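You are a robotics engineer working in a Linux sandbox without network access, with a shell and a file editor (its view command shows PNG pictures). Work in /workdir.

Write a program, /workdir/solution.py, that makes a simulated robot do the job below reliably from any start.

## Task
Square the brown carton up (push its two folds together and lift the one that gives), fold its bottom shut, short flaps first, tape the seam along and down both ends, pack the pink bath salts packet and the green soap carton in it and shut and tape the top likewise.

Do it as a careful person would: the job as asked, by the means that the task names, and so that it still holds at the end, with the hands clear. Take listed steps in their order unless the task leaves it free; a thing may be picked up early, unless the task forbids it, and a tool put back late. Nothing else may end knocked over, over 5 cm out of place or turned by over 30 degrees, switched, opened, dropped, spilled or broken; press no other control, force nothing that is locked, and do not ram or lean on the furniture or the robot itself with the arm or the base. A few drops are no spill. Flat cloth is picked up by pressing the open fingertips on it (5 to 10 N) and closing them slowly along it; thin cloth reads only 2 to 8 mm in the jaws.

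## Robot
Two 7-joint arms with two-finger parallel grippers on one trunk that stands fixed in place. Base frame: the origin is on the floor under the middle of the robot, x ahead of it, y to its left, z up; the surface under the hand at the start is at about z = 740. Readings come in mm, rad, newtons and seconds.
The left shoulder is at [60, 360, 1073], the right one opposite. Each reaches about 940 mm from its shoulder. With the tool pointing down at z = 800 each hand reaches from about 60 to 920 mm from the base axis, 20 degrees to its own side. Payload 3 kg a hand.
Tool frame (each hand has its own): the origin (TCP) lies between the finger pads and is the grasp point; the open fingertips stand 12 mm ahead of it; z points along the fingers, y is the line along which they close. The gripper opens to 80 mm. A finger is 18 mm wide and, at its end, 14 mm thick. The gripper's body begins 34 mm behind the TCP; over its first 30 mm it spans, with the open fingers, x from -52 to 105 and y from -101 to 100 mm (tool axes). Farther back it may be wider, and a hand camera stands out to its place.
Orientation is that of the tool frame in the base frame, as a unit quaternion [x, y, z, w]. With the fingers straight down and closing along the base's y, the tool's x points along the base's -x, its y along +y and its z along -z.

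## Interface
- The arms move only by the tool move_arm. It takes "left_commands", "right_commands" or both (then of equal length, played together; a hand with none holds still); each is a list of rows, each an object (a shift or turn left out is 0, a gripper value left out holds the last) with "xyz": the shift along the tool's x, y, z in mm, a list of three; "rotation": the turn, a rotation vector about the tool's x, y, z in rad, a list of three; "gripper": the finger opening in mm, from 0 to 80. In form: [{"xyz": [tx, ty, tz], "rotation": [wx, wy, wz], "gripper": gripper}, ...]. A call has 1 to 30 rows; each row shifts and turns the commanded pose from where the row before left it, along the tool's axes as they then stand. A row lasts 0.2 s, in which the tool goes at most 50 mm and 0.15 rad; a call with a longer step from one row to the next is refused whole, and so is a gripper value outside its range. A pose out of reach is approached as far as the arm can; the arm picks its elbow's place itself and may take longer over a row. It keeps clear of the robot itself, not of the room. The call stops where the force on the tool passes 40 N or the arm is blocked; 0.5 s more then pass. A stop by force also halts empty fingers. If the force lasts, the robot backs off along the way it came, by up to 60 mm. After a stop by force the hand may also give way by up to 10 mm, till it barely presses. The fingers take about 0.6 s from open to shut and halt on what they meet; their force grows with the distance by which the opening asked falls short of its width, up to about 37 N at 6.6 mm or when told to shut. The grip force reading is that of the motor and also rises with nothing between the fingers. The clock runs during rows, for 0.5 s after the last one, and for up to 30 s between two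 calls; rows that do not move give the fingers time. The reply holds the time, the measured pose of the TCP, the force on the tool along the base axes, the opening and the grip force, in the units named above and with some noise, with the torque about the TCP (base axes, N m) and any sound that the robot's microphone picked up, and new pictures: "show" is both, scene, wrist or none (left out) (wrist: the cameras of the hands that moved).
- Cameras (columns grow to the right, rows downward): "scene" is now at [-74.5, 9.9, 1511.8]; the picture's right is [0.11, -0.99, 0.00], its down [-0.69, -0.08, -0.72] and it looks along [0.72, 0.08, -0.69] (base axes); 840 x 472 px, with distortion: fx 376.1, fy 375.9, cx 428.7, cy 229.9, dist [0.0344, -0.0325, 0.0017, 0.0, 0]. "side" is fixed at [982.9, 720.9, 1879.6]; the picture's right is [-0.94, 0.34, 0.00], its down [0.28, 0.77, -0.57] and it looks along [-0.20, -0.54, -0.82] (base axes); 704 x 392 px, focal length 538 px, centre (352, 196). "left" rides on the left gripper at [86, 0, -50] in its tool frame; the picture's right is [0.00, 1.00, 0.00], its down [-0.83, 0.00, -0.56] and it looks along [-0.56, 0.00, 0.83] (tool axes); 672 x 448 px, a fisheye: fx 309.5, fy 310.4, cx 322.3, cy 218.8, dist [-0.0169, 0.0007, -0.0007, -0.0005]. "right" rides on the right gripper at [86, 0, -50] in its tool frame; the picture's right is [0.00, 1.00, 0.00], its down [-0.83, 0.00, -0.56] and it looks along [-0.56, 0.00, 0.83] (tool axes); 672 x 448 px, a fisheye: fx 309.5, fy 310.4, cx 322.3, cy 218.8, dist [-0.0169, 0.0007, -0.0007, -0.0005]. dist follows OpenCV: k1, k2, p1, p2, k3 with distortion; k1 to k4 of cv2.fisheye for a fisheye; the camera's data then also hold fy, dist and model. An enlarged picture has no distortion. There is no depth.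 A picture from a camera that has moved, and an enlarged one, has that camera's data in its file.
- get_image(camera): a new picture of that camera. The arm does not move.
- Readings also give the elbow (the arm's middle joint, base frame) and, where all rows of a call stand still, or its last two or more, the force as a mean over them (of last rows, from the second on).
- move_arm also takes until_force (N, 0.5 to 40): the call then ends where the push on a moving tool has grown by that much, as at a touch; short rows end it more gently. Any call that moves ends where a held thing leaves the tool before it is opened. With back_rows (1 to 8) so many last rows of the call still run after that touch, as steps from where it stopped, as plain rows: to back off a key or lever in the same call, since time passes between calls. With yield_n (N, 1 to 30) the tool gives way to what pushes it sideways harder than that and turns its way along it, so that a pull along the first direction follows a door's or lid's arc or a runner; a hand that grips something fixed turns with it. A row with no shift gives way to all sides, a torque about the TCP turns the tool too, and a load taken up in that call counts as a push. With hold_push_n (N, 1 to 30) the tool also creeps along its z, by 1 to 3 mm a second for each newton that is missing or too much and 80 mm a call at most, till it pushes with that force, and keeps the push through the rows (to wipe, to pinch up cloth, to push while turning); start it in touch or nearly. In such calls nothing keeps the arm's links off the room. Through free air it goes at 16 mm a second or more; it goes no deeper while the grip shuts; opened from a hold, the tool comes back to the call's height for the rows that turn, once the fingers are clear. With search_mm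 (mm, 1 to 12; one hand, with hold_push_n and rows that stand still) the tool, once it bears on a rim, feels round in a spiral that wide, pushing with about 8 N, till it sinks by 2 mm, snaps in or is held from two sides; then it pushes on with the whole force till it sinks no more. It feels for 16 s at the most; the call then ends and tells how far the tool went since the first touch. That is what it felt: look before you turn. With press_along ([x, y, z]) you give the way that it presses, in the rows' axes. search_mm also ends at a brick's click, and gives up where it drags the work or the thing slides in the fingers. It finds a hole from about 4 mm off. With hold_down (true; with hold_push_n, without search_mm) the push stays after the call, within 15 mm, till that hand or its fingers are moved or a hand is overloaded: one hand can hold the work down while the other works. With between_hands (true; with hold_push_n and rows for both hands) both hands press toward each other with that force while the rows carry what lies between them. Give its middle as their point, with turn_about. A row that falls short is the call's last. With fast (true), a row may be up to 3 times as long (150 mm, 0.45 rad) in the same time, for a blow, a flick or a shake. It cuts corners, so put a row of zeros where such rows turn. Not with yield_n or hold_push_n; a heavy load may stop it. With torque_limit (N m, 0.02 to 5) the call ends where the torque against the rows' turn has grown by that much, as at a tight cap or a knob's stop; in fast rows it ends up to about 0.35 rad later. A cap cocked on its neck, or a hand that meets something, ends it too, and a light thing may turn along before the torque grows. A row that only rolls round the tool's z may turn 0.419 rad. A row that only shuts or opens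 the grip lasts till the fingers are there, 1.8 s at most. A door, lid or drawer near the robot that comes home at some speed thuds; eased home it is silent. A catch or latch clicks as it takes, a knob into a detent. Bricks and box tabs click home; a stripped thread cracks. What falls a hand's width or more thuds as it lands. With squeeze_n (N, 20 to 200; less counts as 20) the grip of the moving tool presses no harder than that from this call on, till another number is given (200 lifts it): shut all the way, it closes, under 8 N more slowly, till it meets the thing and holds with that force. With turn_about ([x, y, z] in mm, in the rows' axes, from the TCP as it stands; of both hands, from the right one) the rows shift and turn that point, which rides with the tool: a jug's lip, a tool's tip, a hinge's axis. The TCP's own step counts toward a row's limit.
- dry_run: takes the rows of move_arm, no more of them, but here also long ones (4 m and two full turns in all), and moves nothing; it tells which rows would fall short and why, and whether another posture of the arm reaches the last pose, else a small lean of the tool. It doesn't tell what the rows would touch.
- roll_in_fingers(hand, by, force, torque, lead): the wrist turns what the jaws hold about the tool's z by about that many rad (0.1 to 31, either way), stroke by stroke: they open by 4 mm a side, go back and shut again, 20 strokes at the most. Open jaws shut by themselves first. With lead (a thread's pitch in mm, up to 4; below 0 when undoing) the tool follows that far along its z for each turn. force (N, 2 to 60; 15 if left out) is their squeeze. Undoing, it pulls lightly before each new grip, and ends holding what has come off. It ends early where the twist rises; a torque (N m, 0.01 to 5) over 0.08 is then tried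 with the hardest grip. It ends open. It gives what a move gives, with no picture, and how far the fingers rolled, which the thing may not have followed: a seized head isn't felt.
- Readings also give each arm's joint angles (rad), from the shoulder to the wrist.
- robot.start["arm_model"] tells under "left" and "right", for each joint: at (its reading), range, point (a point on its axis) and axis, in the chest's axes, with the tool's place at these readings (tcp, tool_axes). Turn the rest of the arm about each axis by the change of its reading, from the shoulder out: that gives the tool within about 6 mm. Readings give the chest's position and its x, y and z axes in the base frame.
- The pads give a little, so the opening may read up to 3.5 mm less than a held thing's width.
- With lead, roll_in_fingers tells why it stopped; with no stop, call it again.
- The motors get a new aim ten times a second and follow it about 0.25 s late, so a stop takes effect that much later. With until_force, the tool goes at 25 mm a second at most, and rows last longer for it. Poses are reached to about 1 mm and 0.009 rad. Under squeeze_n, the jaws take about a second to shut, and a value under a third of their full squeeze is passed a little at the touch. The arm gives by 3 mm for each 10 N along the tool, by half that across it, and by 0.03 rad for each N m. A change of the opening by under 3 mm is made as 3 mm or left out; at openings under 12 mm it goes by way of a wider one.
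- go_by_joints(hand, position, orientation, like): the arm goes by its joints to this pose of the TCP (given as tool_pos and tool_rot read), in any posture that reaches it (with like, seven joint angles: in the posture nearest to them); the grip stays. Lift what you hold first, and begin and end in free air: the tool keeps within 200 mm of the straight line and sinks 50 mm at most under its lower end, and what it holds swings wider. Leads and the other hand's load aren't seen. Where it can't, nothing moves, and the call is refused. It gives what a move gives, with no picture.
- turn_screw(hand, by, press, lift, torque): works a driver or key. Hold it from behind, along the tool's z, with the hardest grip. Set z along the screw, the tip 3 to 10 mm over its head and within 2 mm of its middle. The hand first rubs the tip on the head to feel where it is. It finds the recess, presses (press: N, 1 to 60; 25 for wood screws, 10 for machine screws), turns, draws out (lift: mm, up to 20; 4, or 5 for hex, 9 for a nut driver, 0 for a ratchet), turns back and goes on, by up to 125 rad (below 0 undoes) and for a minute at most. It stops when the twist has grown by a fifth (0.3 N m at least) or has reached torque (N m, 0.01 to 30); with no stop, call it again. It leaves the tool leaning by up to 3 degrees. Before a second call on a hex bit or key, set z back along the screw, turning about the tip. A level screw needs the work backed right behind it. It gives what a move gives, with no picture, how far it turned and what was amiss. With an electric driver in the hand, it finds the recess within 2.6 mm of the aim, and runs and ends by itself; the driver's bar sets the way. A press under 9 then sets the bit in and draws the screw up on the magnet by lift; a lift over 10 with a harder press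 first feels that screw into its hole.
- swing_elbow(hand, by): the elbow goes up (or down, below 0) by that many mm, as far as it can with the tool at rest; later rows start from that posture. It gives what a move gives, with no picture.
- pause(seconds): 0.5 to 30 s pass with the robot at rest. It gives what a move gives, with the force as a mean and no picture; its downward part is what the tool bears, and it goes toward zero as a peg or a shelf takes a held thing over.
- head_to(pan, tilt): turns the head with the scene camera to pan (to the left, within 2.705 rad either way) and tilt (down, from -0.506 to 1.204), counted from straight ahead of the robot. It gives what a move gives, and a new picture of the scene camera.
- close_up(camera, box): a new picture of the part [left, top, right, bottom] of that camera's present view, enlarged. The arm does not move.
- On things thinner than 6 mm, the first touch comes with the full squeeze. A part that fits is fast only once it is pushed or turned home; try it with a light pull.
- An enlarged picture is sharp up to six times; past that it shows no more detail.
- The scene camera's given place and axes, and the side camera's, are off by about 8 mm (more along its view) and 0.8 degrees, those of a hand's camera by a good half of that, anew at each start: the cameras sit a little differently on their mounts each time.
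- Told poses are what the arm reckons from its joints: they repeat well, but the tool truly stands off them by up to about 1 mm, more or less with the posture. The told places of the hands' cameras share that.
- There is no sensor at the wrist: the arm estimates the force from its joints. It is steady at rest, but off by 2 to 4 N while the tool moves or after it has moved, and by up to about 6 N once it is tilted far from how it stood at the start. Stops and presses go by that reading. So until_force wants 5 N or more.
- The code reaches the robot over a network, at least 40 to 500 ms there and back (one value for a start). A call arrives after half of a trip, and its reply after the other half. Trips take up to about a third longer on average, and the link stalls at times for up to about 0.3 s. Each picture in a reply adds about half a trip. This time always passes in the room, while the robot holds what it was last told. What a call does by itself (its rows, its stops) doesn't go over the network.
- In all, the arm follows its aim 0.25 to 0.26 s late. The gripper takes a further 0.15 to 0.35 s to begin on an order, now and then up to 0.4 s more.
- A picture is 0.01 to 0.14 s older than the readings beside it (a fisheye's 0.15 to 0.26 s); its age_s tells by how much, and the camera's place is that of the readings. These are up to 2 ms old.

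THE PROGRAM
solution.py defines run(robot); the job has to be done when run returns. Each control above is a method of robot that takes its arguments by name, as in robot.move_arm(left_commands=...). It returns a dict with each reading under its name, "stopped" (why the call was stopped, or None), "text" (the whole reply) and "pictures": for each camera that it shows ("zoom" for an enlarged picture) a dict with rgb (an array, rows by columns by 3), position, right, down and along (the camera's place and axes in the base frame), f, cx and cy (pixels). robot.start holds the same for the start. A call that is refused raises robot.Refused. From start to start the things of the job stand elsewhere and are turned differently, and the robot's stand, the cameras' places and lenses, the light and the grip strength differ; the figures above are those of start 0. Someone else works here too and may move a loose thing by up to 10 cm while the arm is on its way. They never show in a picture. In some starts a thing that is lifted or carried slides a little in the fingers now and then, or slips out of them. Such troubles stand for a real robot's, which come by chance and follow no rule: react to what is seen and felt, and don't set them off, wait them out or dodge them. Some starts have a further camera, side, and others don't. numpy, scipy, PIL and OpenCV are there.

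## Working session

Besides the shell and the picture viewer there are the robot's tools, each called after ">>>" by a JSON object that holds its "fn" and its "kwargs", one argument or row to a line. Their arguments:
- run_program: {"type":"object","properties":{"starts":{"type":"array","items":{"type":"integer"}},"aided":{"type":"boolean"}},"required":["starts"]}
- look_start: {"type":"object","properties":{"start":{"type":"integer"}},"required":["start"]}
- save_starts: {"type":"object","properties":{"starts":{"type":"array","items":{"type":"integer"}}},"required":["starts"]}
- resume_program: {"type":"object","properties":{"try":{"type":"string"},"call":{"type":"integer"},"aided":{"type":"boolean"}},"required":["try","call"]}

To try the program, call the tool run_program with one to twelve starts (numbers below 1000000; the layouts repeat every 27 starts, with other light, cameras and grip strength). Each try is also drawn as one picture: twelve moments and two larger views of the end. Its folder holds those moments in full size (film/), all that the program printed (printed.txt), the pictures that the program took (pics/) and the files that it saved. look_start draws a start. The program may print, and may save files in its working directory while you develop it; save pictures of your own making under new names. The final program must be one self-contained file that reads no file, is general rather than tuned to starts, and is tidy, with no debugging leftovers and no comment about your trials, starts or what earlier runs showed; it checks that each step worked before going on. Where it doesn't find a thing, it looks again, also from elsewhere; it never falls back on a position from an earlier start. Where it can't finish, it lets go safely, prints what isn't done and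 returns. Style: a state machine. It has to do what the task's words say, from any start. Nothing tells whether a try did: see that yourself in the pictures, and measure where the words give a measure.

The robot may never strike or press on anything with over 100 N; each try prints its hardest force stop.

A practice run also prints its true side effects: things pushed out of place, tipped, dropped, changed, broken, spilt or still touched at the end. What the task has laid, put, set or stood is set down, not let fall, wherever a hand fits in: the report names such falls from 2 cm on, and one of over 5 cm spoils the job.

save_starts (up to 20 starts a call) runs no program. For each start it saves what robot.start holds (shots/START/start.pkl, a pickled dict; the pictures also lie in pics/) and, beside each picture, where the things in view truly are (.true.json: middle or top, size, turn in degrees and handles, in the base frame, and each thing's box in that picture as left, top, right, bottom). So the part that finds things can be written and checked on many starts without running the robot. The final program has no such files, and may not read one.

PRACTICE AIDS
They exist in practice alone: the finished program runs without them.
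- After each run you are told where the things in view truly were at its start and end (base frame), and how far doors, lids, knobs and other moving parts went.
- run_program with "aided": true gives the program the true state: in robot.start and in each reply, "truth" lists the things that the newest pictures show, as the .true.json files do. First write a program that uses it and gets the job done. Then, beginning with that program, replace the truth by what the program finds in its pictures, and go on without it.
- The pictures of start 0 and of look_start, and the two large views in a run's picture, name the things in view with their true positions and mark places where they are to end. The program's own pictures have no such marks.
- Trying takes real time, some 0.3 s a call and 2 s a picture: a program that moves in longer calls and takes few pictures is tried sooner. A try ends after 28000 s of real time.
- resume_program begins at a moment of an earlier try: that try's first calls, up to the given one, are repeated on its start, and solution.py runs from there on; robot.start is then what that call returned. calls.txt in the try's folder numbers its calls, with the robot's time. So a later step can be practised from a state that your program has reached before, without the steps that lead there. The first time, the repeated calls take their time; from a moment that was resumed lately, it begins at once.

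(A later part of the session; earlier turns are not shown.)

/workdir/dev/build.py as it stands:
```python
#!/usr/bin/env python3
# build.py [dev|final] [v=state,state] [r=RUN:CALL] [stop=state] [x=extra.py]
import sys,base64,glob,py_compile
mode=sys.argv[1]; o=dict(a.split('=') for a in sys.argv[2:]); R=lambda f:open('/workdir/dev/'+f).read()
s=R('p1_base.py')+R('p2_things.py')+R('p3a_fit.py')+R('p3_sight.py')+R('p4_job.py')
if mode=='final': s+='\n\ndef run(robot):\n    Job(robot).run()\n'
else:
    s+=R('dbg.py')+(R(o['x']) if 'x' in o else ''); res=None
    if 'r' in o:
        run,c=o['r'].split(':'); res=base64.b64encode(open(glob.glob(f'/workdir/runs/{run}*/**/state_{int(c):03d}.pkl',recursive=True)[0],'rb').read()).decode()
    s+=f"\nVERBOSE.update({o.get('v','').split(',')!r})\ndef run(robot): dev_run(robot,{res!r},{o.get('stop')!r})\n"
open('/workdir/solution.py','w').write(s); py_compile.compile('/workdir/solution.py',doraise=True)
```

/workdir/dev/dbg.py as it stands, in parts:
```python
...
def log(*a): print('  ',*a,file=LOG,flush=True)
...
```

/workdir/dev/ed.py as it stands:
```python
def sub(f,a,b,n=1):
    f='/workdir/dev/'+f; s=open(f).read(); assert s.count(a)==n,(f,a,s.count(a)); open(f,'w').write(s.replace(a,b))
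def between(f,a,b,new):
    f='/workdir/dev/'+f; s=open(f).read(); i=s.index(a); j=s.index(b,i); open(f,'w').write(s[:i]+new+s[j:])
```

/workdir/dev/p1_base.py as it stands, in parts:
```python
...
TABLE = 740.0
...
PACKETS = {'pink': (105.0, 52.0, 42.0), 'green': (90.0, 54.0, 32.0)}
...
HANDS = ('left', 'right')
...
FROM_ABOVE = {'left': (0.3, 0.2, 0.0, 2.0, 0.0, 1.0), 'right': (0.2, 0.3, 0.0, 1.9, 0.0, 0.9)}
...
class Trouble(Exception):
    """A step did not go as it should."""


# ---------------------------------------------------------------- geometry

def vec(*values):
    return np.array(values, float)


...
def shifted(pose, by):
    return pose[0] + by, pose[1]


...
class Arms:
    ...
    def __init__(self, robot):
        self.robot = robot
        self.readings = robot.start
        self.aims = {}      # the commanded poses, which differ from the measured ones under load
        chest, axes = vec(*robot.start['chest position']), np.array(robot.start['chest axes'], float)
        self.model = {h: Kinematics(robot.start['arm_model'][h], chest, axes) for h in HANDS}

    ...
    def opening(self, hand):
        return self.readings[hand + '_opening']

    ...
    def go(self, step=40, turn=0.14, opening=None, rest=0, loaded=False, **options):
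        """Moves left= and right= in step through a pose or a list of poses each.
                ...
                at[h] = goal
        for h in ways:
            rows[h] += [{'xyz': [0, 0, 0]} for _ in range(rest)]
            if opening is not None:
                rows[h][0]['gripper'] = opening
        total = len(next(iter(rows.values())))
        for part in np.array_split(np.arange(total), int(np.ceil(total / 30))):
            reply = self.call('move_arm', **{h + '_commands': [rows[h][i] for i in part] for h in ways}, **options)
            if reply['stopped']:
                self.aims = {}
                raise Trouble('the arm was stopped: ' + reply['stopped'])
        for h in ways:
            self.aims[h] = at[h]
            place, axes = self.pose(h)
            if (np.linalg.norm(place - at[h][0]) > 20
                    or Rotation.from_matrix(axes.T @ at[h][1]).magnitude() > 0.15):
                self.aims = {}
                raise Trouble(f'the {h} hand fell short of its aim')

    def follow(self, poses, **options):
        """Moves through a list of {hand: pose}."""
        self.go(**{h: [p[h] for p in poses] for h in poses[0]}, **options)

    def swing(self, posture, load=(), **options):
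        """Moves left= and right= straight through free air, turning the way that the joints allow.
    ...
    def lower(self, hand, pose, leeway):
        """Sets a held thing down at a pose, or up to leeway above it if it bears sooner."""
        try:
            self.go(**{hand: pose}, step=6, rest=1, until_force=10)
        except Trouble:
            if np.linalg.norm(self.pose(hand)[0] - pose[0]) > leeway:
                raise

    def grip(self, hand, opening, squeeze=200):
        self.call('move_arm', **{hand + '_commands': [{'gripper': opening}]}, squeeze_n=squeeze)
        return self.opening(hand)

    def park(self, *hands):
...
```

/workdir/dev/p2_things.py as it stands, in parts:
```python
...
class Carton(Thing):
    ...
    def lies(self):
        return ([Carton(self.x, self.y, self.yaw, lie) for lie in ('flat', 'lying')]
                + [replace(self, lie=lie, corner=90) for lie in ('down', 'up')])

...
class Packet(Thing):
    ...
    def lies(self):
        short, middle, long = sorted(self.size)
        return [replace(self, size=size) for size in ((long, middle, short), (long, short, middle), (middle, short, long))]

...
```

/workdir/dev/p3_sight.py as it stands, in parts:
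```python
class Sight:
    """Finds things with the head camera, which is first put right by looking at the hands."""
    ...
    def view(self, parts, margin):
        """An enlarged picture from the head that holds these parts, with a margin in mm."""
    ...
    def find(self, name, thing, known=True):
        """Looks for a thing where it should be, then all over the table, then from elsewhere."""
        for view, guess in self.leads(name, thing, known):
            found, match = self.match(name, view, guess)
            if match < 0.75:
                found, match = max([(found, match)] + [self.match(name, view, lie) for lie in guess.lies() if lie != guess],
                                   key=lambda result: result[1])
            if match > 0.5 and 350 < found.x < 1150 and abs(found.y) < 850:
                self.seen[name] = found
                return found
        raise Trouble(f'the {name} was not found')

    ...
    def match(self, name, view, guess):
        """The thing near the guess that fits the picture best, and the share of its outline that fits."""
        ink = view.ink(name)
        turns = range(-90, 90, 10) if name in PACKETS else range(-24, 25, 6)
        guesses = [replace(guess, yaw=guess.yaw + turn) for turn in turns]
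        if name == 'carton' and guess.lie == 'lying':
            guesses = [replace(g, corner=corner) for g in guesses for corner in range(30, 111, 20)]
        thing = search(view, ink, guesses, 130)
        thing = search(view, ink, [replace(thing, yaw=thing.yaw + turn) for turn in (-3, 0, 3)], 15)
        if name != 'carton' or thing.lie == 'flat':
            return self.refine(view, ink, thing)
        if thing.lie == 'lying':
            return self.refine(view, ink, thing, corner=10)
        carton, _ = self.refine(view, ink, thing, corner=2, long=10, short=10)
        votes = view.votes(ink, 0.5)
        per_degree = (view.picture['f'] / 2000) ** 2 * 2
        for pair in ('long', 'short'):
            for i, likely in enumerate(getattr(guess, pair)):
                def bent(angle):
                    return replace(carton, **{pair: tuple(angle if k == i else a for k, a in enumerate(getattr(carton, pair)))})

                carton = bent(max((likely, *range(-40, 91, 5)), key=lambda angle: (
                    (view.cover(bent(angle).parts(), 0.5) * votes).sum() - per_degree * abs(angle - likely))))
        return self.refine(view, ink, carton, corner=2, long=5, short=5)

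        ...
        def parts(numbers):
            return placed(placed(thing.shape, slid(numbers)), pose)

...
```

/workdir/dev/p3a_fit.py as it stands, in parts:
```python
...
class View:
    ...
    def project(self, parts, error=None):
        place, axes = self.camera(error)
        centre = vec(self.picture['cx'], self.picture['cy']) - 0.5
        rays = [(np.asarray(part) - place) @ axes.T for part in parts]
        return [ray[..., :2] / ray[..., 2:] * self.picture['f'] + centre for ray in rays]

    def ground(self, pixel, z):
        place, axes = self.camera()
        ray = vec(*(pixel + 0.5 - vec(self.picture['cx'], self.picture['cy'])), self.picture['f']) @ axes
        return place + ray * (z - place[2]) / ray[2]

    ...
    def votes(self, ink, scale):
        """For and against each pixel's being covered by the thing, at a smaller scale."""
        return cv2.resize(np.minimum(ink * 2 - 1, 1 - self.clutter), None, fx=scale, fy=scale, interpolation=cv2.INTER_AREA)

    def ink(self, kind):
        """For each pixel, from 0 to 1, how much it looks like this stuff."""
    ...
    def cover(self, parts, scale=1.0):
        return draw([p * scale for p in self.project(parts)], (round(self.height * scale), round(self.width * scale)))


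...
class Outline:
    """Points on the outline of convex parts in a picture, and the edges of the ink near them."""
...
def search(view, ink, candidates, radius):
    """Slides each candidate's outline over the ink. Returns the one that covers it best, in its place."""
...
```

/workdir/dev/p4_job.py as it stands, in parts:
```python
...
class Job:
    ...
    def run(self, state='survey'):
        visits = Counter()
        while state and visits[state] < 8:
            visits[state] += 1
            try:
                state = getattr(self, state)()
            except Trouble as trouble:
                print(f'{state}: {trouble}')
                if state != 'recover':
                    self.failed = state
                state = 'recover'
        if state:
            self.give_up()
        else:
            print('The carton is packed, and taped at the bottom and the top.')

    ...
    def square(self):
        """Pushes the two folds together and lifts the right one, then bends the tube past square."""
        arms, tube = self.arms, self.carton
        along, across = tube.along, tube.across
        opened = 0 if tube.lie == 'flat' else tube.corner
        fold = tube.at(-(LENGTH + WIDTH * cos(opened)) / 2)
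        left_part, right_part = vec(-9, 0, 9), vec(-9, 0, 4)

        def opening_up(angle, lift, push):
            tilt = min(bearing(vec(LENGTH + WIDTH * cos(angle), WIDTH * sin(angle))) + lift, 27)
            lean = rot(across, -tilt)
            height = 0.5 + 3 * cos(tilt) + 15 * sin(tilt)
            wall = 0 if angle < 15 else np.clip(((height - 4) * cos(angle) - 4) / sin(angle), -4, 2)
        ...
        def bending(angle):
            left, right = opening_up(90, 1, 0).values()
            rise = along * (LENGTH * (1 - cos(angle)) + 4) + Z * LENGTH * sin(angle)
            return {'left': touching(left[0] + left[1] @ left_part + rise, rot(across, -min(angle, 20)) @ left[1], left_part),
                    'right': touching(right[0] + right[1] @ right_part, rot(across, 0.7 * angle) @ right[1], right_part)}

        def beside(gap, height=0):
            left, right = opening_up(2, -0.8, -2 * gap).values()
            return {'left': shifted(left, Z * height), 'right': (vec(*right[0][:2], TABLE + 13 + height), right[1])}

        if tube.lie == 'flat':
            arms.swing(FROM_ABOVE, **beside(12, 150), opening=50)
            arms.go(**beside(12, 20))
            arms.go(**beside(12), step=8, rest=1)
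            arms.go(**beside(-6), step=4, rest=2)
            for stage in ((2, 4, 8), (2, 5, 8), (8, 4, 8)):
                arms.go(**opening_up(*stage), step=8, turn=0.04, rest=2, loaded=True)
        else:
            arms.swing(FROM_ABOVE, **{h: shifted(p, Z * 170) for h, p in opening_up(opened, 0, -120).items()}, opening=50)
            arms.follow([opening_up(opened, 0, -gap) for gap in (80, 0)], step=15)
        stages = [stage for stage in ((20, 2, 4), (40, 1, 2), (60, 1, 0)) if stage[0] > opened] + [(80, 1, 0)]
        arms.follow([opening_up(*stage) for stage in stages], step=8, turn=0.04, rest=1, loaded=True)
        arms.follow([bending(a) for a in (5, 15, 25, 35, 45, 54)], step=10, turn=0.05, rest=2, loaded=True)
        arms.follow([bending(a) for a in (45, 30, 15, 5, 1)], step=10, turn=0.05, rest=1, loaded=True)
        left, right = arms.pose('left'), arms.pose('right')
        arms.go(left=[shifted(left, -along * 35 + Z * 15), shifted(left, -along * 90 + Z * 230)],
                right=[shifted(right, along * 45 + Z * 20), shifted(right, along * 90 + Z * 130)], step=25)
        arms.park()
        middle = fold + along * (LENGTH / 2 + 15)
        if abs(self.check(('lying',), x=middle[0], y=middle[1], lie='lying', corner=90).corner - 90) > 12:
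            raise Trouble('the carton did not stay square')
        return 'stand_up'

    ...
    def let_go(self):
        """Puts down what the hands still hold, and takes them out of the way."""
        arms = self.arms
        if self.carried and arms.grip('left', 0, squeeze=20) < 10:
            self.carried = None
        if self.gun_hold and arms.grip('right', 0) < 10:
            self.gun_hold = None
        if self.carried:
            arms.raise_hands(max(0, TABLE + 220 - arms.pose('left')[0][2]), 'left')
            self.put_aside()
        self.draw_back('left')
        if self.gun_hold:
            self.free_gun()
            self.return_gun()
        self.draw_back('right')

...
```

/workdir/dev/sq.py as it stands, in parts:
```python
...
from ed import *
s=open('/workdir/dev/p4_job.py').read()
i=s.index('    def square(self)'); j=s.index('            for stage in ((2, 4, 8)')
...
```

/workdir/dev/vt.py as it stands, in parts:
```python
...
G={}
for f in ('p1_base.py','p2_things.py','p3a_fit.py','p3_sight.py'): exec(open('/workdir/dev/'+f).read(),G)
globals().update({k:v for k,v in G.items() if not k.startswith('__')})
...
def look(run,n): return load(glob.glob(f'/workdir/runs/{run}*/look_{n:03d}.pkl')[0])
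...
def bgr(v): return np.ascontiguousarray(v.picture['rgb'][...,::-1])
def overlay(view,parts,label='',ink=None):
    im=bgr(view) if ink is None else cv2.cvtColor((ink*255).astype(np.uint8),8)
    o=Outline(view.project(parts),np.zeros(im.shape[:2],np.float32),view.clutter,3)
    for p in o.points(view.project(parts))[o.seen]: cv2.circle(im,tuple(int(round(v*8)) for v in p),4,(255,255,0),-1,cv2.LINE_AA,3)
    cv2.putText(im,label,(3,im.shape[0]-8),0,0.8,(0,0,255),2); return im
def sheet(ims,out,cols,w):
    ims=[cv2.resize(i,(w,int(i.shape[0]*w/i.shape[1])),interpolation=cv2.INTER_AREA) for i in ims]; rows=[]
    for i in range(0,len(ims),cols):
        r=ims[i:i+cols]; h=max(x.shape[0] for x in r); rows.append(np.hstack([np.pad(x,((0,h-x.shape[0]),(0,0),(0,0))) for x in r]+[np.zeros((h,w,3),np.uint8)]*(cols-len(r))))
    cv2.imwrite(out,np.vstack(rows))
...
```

View /tmp/m.png

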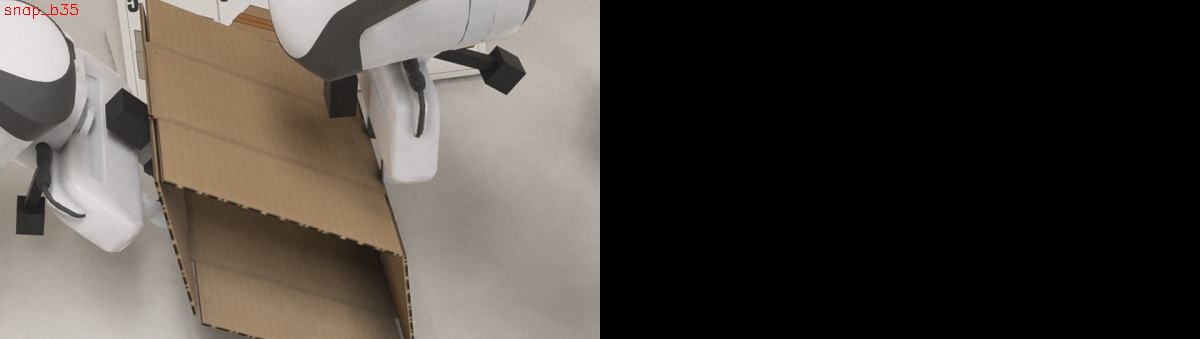

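```bash
cd /workdir/dev; python3 - <<'EOF'
from ed import *
sub('p4_job.py',"opened = 0 if tube.lie == 'flat' else tube.corner","opened = 2 if tube.lie == 'flat' else max(2, tube.corner)")
between('p4_job.py','        def beside(gap, height=0):',"        left, right = arms.pose('left'), arms.pose('right')",'''        def beside(gap, height=0):
            return {hand: shifted(pose, Z * (height + max(0, TABLE + 12.5 - pose[0][2])))
                    for hand, pose in opening_up(opened, -0.8, -2 * gap).items()}

        gap = 11 + opened / 2
        arms.swing(FROM_ABOVE, **beside(gap, 160), opening=50)
        arms.go(**beside(gap, 20))
        arms.go(**beside(gap), step=8, rest=1)
        arms.go(**beside(-5), step=4, rest=2)
        if opened < 15:     # nearly flat, it gives only to a firm push
            lift = max(0, (12 - opened) * 0.4)
            arms.go(**opening_up(opened, lift, 10), step=8, turn=0.04, rest=2, loaded=True)
            arms.go(**opening_up(opened, lift, 29), step=1.5, rest=2, loaded=True)
        stages = [stage for stage in ((15, 0.5, 24), (25, 1, 10), (40, 1, 2), (60, 1, 0)) if stage[0] > opened] + [(80, 1, 0)]
        arms.follow([opening_up(*stage) for stage in stages], step=8, turn=0.04, rest=1, loaded=True)
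        arms.follow([bending(a) for a in (5, 15, 25, 35, 44)], step=10, turn=0.05, rest=2, loaded=True)
        arms.follow([bending(a) for a in (30, 15, 5, 1)], step=10, turn=0.05, rest=1, loaded=True)
''')
sub('p3_sight.py','for corner in range(30, 111, 20)','for corner in range(10, 111, 20)')
EOF
cd ..; for s in 0 2 13; do echo "== $s"; grep -B7 -A10 "held thing left\|did not close" runs/053_start$s/log.txt | grep -v "^TROUBLE\|rejoint" | cut -c1-125; done | head -90
```

```text
== 0
   #313 find carton 665,-60 y-89.8 up c91 L-23,-21 S16,-0 q0.97  | d 1.7,0.8,0.2 c90 L-99,-99 S-99,-99
   #320 find carton 665,-61 y-90.0 up c90 L-23,-21 S-9,-8 q1.00  | d 1.6,-0.4,0.0 c90 L-99,-99 S-99,-99
pack #320 t664
   #322 find carton 665,-61 y-90.0 up c91 L-23,-21 S-9,-8 q1.00  | d 1.6,-0.0,0.0 c90 L-99,-99 S-99,-99
   #324 find pink 785,262 y0.9 105,52,42 q0.98  | d 0.1,0.3,0.9
   #330 in_hand pink [ 0.4  0.  -0.4] 0.2 q1.00
   #332 find carton 665,-61 y-90.0 up c91 L-23,-21 S-9,-8 q1.00  | d 1.6,-0.8,0.0 c89 L-24,-25 S-9,-99
   #333 L789,262,922 F1,1,-2 o26 stopped in row 4 (left hand): the held thing left the tool; the commanded pose is now the me
recover #333 t681
   #339 find carton 665,-61 y-90.0 up c91 L-23,-21 S-9,-8 q0.99  | d 1.6,-0.1,0.0 c90 L-99,-99 S-99,-99
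   #340 lies_inside False
pack #340 t690
   #342 find carton 665,-61 y-90.0 up c91 L-23,-21 S-9,-8 q1.00  | d 1.6,-0.1,-0.0 c90 L-99,-99 S-99,-99
   #344 find pink 793,260 y1.1 105,52,42 q0.96  | d 0.3,-0.2,0.1
   #350 in_hand pink [ 0.1  0.  -0.5] 0.3 q0.98
   #352 find carton 665,-61 y-90.0 up c91 L-23,-21 S-9,-8 q1.00  | d 1.5,-0.8,0.0 c89 L-24,-25 S-9,-99
   #360 lies_inside True
pack #360 t725
--
   #421 in_hand gun [ 3.  -0.   0.3] -0.3 q0.66
   #423 find carton 698,-69 y-19.7 up c90 L43,41 S85,85 q0.86  | d -1.5,-0.4,0.3 c89 L43,42 S87,88
tape_seam #430 t878
   #435 glimpse carton 699,-68 y-19.7 up c90 L90,90 S90,90 q0.75  | d 0.6,0.2,0.3 c89 L90,90 S90,90
tape_near_end #440 t902
cut_tape #442 t908
return_gun #447 t920
   #448 R799,-552,822 F2,-0,1 o0 stopped in row 25 (right hand): the held thing left the tool; the commanded pose is now the 
recover #448 t926
   #457 find carton 700,-69 y-19.9 up c87 L90,87 S90,90 q0.81  | d -2.1,1.2,0.1 c90 L-99,-99 S-99,-99
check_tape #457 t942
   #459 find carton 700,-69 y-19.9 up c87 L90,87 S90,90 q0.81  | d -2.3,1.2,0.1 c90 L-99,-99 S-99,-99
   #461 find gun 842,-507 y34.7 q0.77  
   #467 tape (90.0, 213.0, 90.0)
tidy_up #467 t959
   #469 find gun 842,-507 y34.7 q0.79  
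tidy_up #478 t981
== 2
   #192 find carton 647,-125 y-18.0 up c92 L-24,-25 S0,1 q0.93  | d -0.5,0.1,0.0 c90 L-99,-99 S-99,-99
   #202 find carton 621,-124 y-89.8 up c91 L-24,-24 S0,0 q1.00  | d 0.8,2.1,0.2 c90 L-99,-99 S-99,-99
   #209 find carton 621,-124 y-90.6 up c92 L-24,-24 S-9,-9 q1.00  | d 1.3,2.2,0.4 c90 L-99,-99 S-99,-10
pack #209 t474
   #211 find carton 621,-124 y-90.6 up c92 L-24,-25 S-9,-9 q1.00  | d 1.2,2.2,0.4 c90 L-99,-99 S-99,-10
   #213 find pink 738,199 y5.6 105,52,42 q0.82  | d -0.0,0.7,0.6
   #218 L742,200,798 F1,1,-1 o46 stopped in row 2 (left hand): the held thing left the tool; the commanded pose is now the me
recover #218 t490
   #224 L738,190,795 F-1,0,3 o0 stopped in row 2 (left hand): the force on the tool changed by as much as was asked; the comm
   #225 L736,190,796 F1,0,0 o25 stopped in row 1 (left hand): the force on the tool passed its limit at 40 N (the readings ar
   #229 find carton 621,-124 y-90.6 up c92 L-24,-24 S-9,-9 q1.00  | d 1.2,2.2,0.4 c90 L-99,-99 S-99,-10
   #230 lies_inside False
pack #230 t508
   #232 find carton 621,-124 y-90.6 up c92 L-24,-25 S-9,-9 q1.00  | d 1.2,2.2,0.4 c90 L-99,-99 S-99,-10
   #234 find pink 740,199 y5.7 105,52,42 q0.80  | d -0.3,0.5,-0.3
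   #240 in_hand pink [-0.6  0.   0.1] -0.1 q0.94
   #242 find carton 621,-124 y-90.6 up c92 L-24,-24 S-9,-9 q1.00  | d 1.2,-0.1,0.4 c88 L-24,-25 S-10,-10
== 13
   #14 find carton 672,-222 y-116.7 flat c90 L0,0 S0,0 q0.99 views3 | d 0.1,-1.3,0.3
   #17 find gun 834,-624 y17.1 q0.78 views2 
   #20 find pink 747,141 y59.0 105,52,42 q1.00 views2 | d -0.5,-0.4,0.0
   #23 find green 862,55 y90.4 90,54,32 q1.00 views2 | d 0.0,-0.5,0.4
   #23 survey Room(near=np.float64(516.0), far=np.float64(957.0), left=np.float64(434.0))
clear_space #23 t20
   #25 find pink 747,141 y58.9 105,52,42 q1.00  | d -0.5,-0.4,-0.1
   #31 L745,142,801 F2,-1,0 o23 stopped in row 1 (left hand): the held thing left the tool; the commanded pose is now the mea
recover #31 t36
   #37 find carton 672,-222 y-116.7 flat c90 L0,0 S0,0 q0.99  | d 0.2,-1.3,0.3
clear_space #37 t44
   #39 find pink 748,140 y57.4 105,52,42 q1.00  | d -0.5,-0.7,-0.6
clear_space #51 t68
   #53 find pink 735,190 y0.7 105,52,42 q0.94  | d 0.1,-0.2,0.7
   #55 find green 862,55 y90.4 90,54,32 q1.00  | d 0.0,-0.5,0.4
   #65 L572,190,778 F-0,0,1 o55 stopped in row 4 (left hand): the force on the tool changed by as much as was asked; the comm
clear_space #68 t102
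   #70 find green 591,194 y3.6 90,54,32 q0.74  | d 0.3,-0.6,-0.4
--
   #239 find pink 741,220 y-12.2 105,52,42 q1.00  | d -0.3,-0.4,0.8
   #245 in_hand pink [-1.1  0.   0.4] -0.1 q1.00
   #247 find carton 620,-125 y-90.2 up c90 L-23,-24 S-9,-9 q1.00  | d 0.8,-1.4,-0.2 c90 L-24,-25 S-9,-9
   #255 lies_inside True
pack #255 t486
   #257 find carton 620,-125 y-90.2 up c90 L-23,-24 S-9,-9 q1.00  | d 0.8,-0.9,-0.2 c90 L-99,-99 S-99,-9
   #259 find green 591,194 y3.6 90,54,32 q0.74  | d 0.3,-0.5,-0.4
recover #263 t497
   #268 find carton 620,-125 y-90.2 up c90 L-23,-24 S-9,-9 q1.00  | d 0.8,-0.9,-0.2 c90 L-99,-99 S-99,-9
   #269 lies_inside False
pack #269 t504
   #271 find carton 620,-125 y-90.2 up c90 L-23,-23 S-9,-9 q1.00  | d 0.8,-0.9,-0.2 c90 L-99,-99 S-99,-9
   #273 find green 606,98 y4.0 90,54,32 q1.00  | d 0.6,0.5,0.0
pack #285 t527
   #287 find carton 620,-125 y-90.2 up c90 L-23,-24 S-9,-9 q1.00  | d 0.8,-0.9,-0.2 c90 L-99,-99 S-99,-9
```

```bash
cd /workdir; head -32 runs/053_start18/log.txt | cut -c1-165; ls runs/053_start18 | head -50 | tr '\n' ' '; sed -n 24,42p runs/053_start18/calls.txt | cut -c1-200
```

```text
survey #0 t0
   rejoint right
   calibrate [ 3.3  8.9 -3.8  0.6 -0.3  0.1] q0.93
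   #14 find carton 556,-270 y-115.0 flat c90 L0,0 S0,0 q0.99 views3 | d -1.0,0.9,-0.0
   #17 find gun 623,-535 y14.2 q0.77 views2 | d -1.0,1.5,0.2
   #20 find pink 651,37 y-58.5 105,52,42 q1.00 views2 | d 1.3,0.3,-0.5
   #23 find green 549,27 y-83.8 90,54,32 q1.00 views2 | d 0.3,0.5,0.2
   #23 survey Room(near=np.float64(420.0), far=np.float64(915.0), left=np.float64(434.0))
clear_space #23 t20
   #25 find green 549,27 y-83.8 90,54,32 q1.00  | d 0.3,0.6,0.2
   #32 L525,80,832 F-1,-1,1 o38 stopped in row 4 (left hand): the held thing left the tool; the commanded pose is now the measu
TROUBLE the arm was stopped: stopped in row 4 (left hand): the held thing left the tool; the commanded pose is now the measured one #32 ['clear_space:940', 'put_asid
recover #32 t42
   #43 find carton 556,-270 y-115.0 flat c90 L0,0 S0,0 q0.99  | d -0.8,0.8,-0.0
clear_space #43 t58
   #47 find green 526,57 y-77.0 90,32,54 q0.82 views3 | d -8.9,-1.3,1.0
TROUBLE the fingers did not close on the green packet #51 ['clear_space:939', 'pick:980']
recover #51 t72
   #56 find carton 557,-270 y-115.0 flat c90 L0,0 S0,0 q0.99  | d -0.8,0.8,-0.0
clear_space #56 t80
   #58 find green 526,57 y-77.0 90,32,54 q0.85  | d -8.9,-1.3,1.0
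TROUBLE the fingers did not close on the green packet #62 ['clear_space:939', 'pick:980']
recover #62 t92
   #67 find carton 557,-270 y-115.0 flat c90 L0,0 S0,0 q0.99  | d -0.8,0.7,-0.0
clear_space #67 t100
   #69 find green 526,57 y-77.1 90,32,54 q0.88  | d -8.9,-1.2,0.9
TROUBLE the fingers did not close on the green packet #73 ['clear_space:939', 'pick:980']
recover #73 t113
   #78 find carton 556,-270 y-115.0 flat c90 L0,0 S0,0 q0.99  | d -0.8,0.8,-0.0
clear_space #78 t121
   #80 find green 526,57 y-77.0 90,32,54 q0.85  | d -8.9,-1.3,1.0
TROUBLE the fingers did not close on the green packet #84 ['clear_space:939', 'pick:980']
calls.txt film film.png log.txt look_010.pkl look_014.pkl look_017.pkl look_020.pkl look_023.pkl look_025.pkl look_043.pkl look_047.pkl look_056.pkl look_058.pkl look_067.pkl look_069.pkl look_078.pkl look_080.pkl look_089.pkl look_091.pkl look_100.pkl look_102.pkl look_111.pkl look_113.pkl look_122.pkl pics printed.txt solution.py state_000.pkl state_023.pkl state_032.pkl state_043.pkl state_051.pkl state_056.pkl state_062.pkl state_067.pkl state_073.pkl state_078.pkl state_084.pkl state_089.pkl state_095.pkl state_100.pkl state_106.pkl state_111.pkl state_117.pkl 24 25.7 s close_up
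25 26.1 s get_image
26 30.7 s move_arm
27 33.1 s move_arm
28 35.9 s move_arm
29 38.0 s move_arm
30 39.1 s move_arm
31 40.4 s move_arm
32 42.2 s move_arm
33 43.1 s move_arm
34 44.6 s move_arm
35 46.0 s move_arm
36 48.7 s move_arm
37 51.4 s move_arm
38 52.9 s move_arm
39 54.4 s move_arm
40 55.7 s move_arm
41 58.4 s move_arm
42 58.6 s close_up
```

View /workdir/runs/053_start18/film.png

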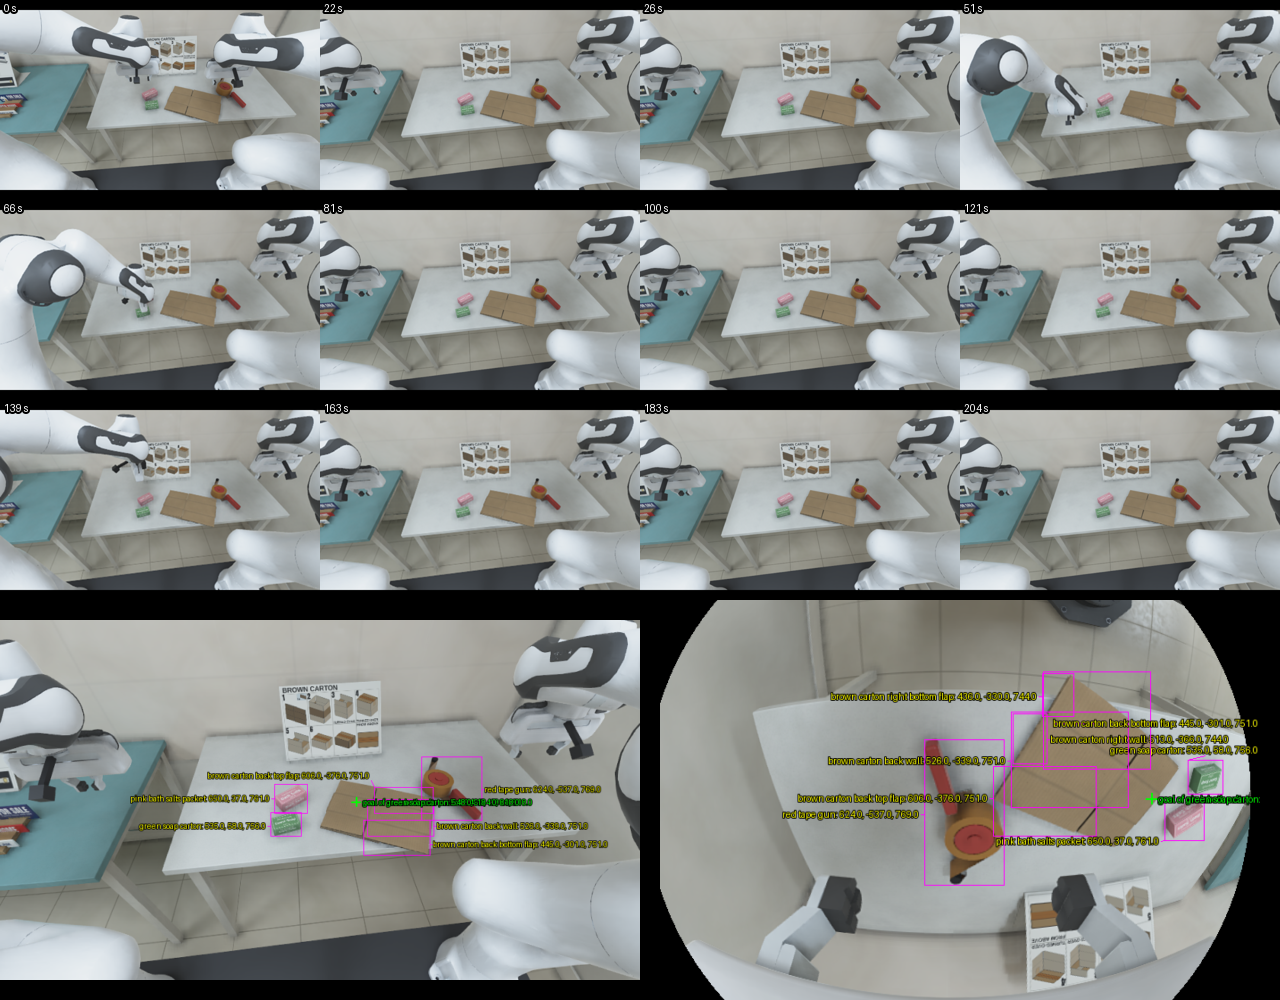

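```bash
cd /workdir/dev; cat > t2.py <<'EOF'
from vt import *
import sys
S=Sight(None); ims=[]
for run,n in (('053_start18',47),('053_start18',58),('053_start13',259),('053_start2',213),('053_start2',234)):
    d=look(run,n); v=d['views'][-1]; nm=d['args'][0]; ink=v.ink(nm)
    for lie in d['res'].lies():
        f,q=S.match(nm,v,lie); o=Outline(v.project(f.parts()),ink,v.clutter,6); m=abs(o.found[o.seen])
        print(run,n,'%.0f %.0f %.0f'%(f.x,f.y,f.yaw),f.size,'q%.2f'%q,'mean miss %.2f'%np.minimum(m,4).mean(),'votes %.0f'%(v.cover(f.parts())*v.votes(ink,1)).sum(),'f%.0f'%v.picture['f'])
        if lie.size[0]>80: ims.append(overlay(v,f.parts(),'%.2f'%q)[100:-60,200:-200])
sheet(ims,'/tmp/m.png',4,330)
EOF
python3 t2.py
```

```text
053_start18 47 536 59 -78 (90.0, 54.0, 32.0) q1.00 mean miss 0.43 votes 18195 f1738
053_start18 47 526 57 -77 (90.0, 32.0, 54.0) q0.82 mean miss 1.29 votes 17933 f1738
053_start18 47 510 68 -52 (54.0, 32.0, 90.0) q0.26 mean miss 2.31 votes 8597 f1738
053_start18 58 536 59 -78 (90.0, 54.0, 32.0) q1.00 mean miss 0.43 votes 18146 f1738
053_start18 58 526 57 -77 (90.0, 32.0, 54.0) q0.85 mean miss 1.28 votes 17900 f1738
053_start18 58 510 68 -52 (54.0, 32.0, 90.0) q0.26 mean miss 2.33 votes 8594 f1738
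053_start13 259 591 194 4 (90.0, 54.0, 32.0) q0.74 mean miss 1.30 votes 12487 f1656
053_start13 259 589 196 -9 (90.0, 32.0, 54.0) q0.27 mean miss 2.48 votes 9835 f1656
053_start13 259 562 193 -86 (54.0, 32.0, 90.0) q0.49 mean miss 2.00 votes 10387 f1656
053_start2 213 738 199 6 (105.0, 52.0, 42.0) q0.82 mean miss 0.56 votes 15210 f1810
053_start2 213 738 201 3 (105.0, 42.0, 52.0) q0.53 mean miss 2.01 votes 13820 f1810
053_start2 213 688 191 -1 (52.0, 42.0, 105.0) q0.33 mean miss 2.75 votes 11084 f1810
053_start2 234 740 199 6 (105.0, 52.0, 42.0) q0.82 mean miss 0.59 votes 15160 f1810
053_start2 234 739 201 3 (105.0, 42.0, 52.0) q0.54 mean miss 2.03 votes 13809 f1810
053_start2 234 690 191 -1 (52.0, 42.0, 105.0) q0.33 mean miss 2.74 votes 11076 f1810
```

View /tmp/m.png

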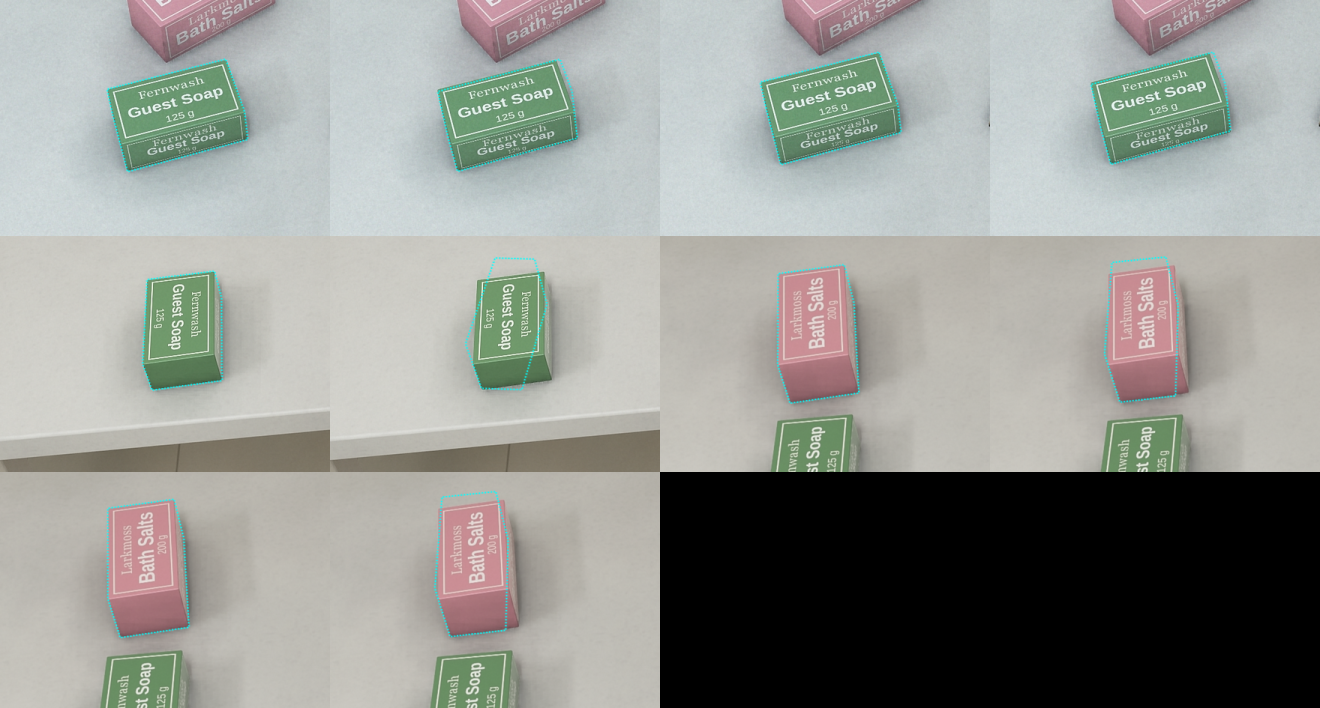

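```bash
cd /workdir/dev; python3 - <<'EOF'
from ed import *
sub('p3_sight.py',"""            if match < 0.75:
""","""            if match < (0.75 if name == 'carton' else 0.95):
""")
sub('p3_sight.py',"if match > 0.5 and 350 < found.x < 1150 and abs(found.y) < 850:","if match > 0.5 and view.holds(found.parts()) and 350 < found.x < 1150 and abs(found.y) < 850:")
sub('p3_sight.py',"turns = range(-90, 90, 10) if name in PACKETS else range(-24, 25, 6)","turns = {'carton': range(-24, 25, 6), 'gun': range(-180, 180, 8)}.get(name, range(-90, 90, 10))")
sub('p3a_fit.py',"""    def ground(self, pixel, z):""","""    def holds(self, parts):
        pixels = np.vstack(self.project(parts))
        return bool(np.all((pixels > 0) & (pixels < (self.width, self.height))))

    def ground(self, pixel, z):""")
sub('p1_base.py','''    """A step did not go as it should."""
''','''    """A step did not go as it should."""


class Slip(Trouble):
    """What a hand held has left it."""
''')
sub('p1_base.py',"""        chest, axes = vec(*robot.start['chest position'])""","""        self.held = dict.fromkeys(HANDS, 0)     # the width of what each hand has gripped
        chest, axes = vec(*robot.start['chest position'])""")
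sub('p1_base.py',"""            if reply['stopped']:
                self.aims = {}
""","""            if 'left the tool' in (reply['stopped'] or '') or any(self.opening(h) < 0.6 * self.held[h] for h in ways):
                self.aims, self.held = {}, dict.fromkeys(HANDS, 0)
                raise Slip('the held thing has slipped out of the fingers')
            if reply['stopped']:
                self.aims = {}
""")
sub('p1_base.py',"""        except Trouble:
            if np.linalg.norm(self.pose(hand)[0] - pose[0]) > leeway:""","""        except Trouble as trouble:
            if isinstance(trouble, Slip) or np.linalg.norm(self.pose(hand)[0] - pose[0]) > leeway:""")
sub('p1_base.py',"""squeeze_n=squeeze)
""","""squeeze_n=squeeze)
        self.held[hand] = self.opening(hand) if opening == 0 else 0
""")
between('p4_job.py',"        if self.carried and arms.grip('left', 0, squeeze=20) < 10:","        if self.carried:\n","""        if not arms.held['left']:
            self.carried = None
        if not arms.held['right']:
            self.gun_hold = None
""")
EOF
cat > t3.py <<'EOF'
from vt import *
d=look('053_start18',47); S=Sight(None)
for v in d['views']: print(v.width,v.height,v.picture['f'],S.match('green',v,d['args'][1]))
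sheet([bgr(v) for v in d['views']],'/tmp/m.png',3,400)
import time
for run,n in (('053_start18',17),('053_start0',461),('053_start13',17)):
  d=look(run,n); v=d['views'][-1]; t=time.time(); print([S.match('gun',v,replace(g,yaw=g.yaw+100)) for g in d['res'].lies()],time.time()-t,v.holds(d['res'].parts()))
EOF
python3 t3.py | sed 's/np.float64//g; s/\(\.[0-9][0-9]\)[0-9]*/\1/g'
```

```text
840 475 1747.6 (Packet(x=(364.33), y=(253.99), yaw=(23.0), size=(90.0, 54.0, 32.0)), (0.0))
840 475 587.2 (Packet(x=(522.15), y=(112.06), yaw=(-73.69), size=(90.0, 54.0, 32.0)), (0.23))
840 475 1738.3 (Packet(x=(422.55), y=(276.39), yaw=(37.0), size=(90.0, 54.0, 32.0)), (0.0))
[(Gun(x=(623.01), y=(-535.49), yaw=(14.22), plate_up=False), (0.76)), (Gun(x=(619.69), y=(-527.35), yaw=(33.70), plate_up=True), (0.39))] 0.32 True
[(Gun(x=(841.90), y=(-507.09), yaw=(34.71), plate_up=False), (0.78)), (Gun(x=(836.51), y=(-501.69), yaw=(56.23), plate_up=True), (0.40))] 0.31 True
[(Gun(x=(833.74), y=(-624.47), yaw=(17.14), plate_up=False), (0.78)), (Gun(x=(829.87), y=(-616.27), yaw=(36.32), plate_up=True), (0.41))] 0.28 True
```

View /tmp/m.png

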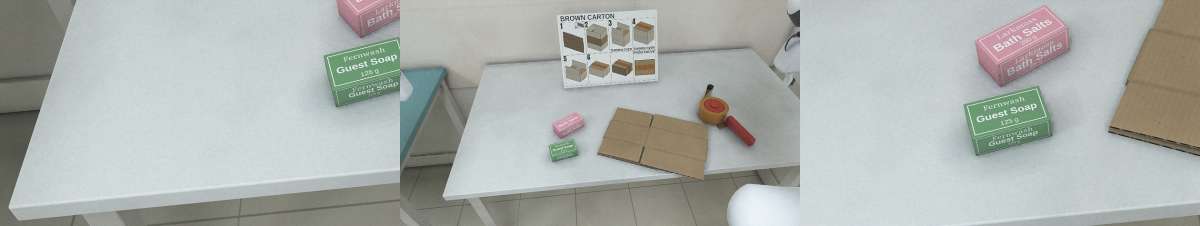

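```bash
cd /workdir/dev; ./build.py dev; cat > summ.py <<'EOF'
#!/usr/bin/env python3
import sys,glob,re
for d in sorted(glob.glob(f'/workdir/runs/{sys.argv[1]}_*')):
    L=open(d+'/log.txt').read().split('\n'); out=[]; st=''
    for i,l in enumerate(L):
        if l[:1].isalpha() and not l.startswith('TROUBLE'): st=l.split()[0]
        if l.startswith('TROUBLE'): out.append('  '+st+': '+re.sub(r'\(the readings.*one|; the commanded.*one|the arm was stopped: |\'','',l[8:])[:150])
        elif re.match(r'   #\d+ [LR]\d',l): out.append('    '+st+' '+l.strip()[:70])
        elif (m:=re.search(r' q(0\.\d\d)',l)) and 'find' in l and float(m[1])<(0.68 if 'gun' in l else 0.7): out.append('    '+st+' '+l.strip()[:100])
        elif 'in_hand' in l and (m:=re.search(r'\[(.*)\] (\S+)',l)) and (max(abs(float(v)) for v in m[1].split())>6 or abs(float(m[2]))>3): out.append('    '+l.strip())
    print(d[14:],L[-2]); print(*out[:int(sys.argv[2]) if len(sys.argv)>2 else 12],sep='\n') if out else 0
EOF
chmod +x summ.py
```

```text
(no output)
```

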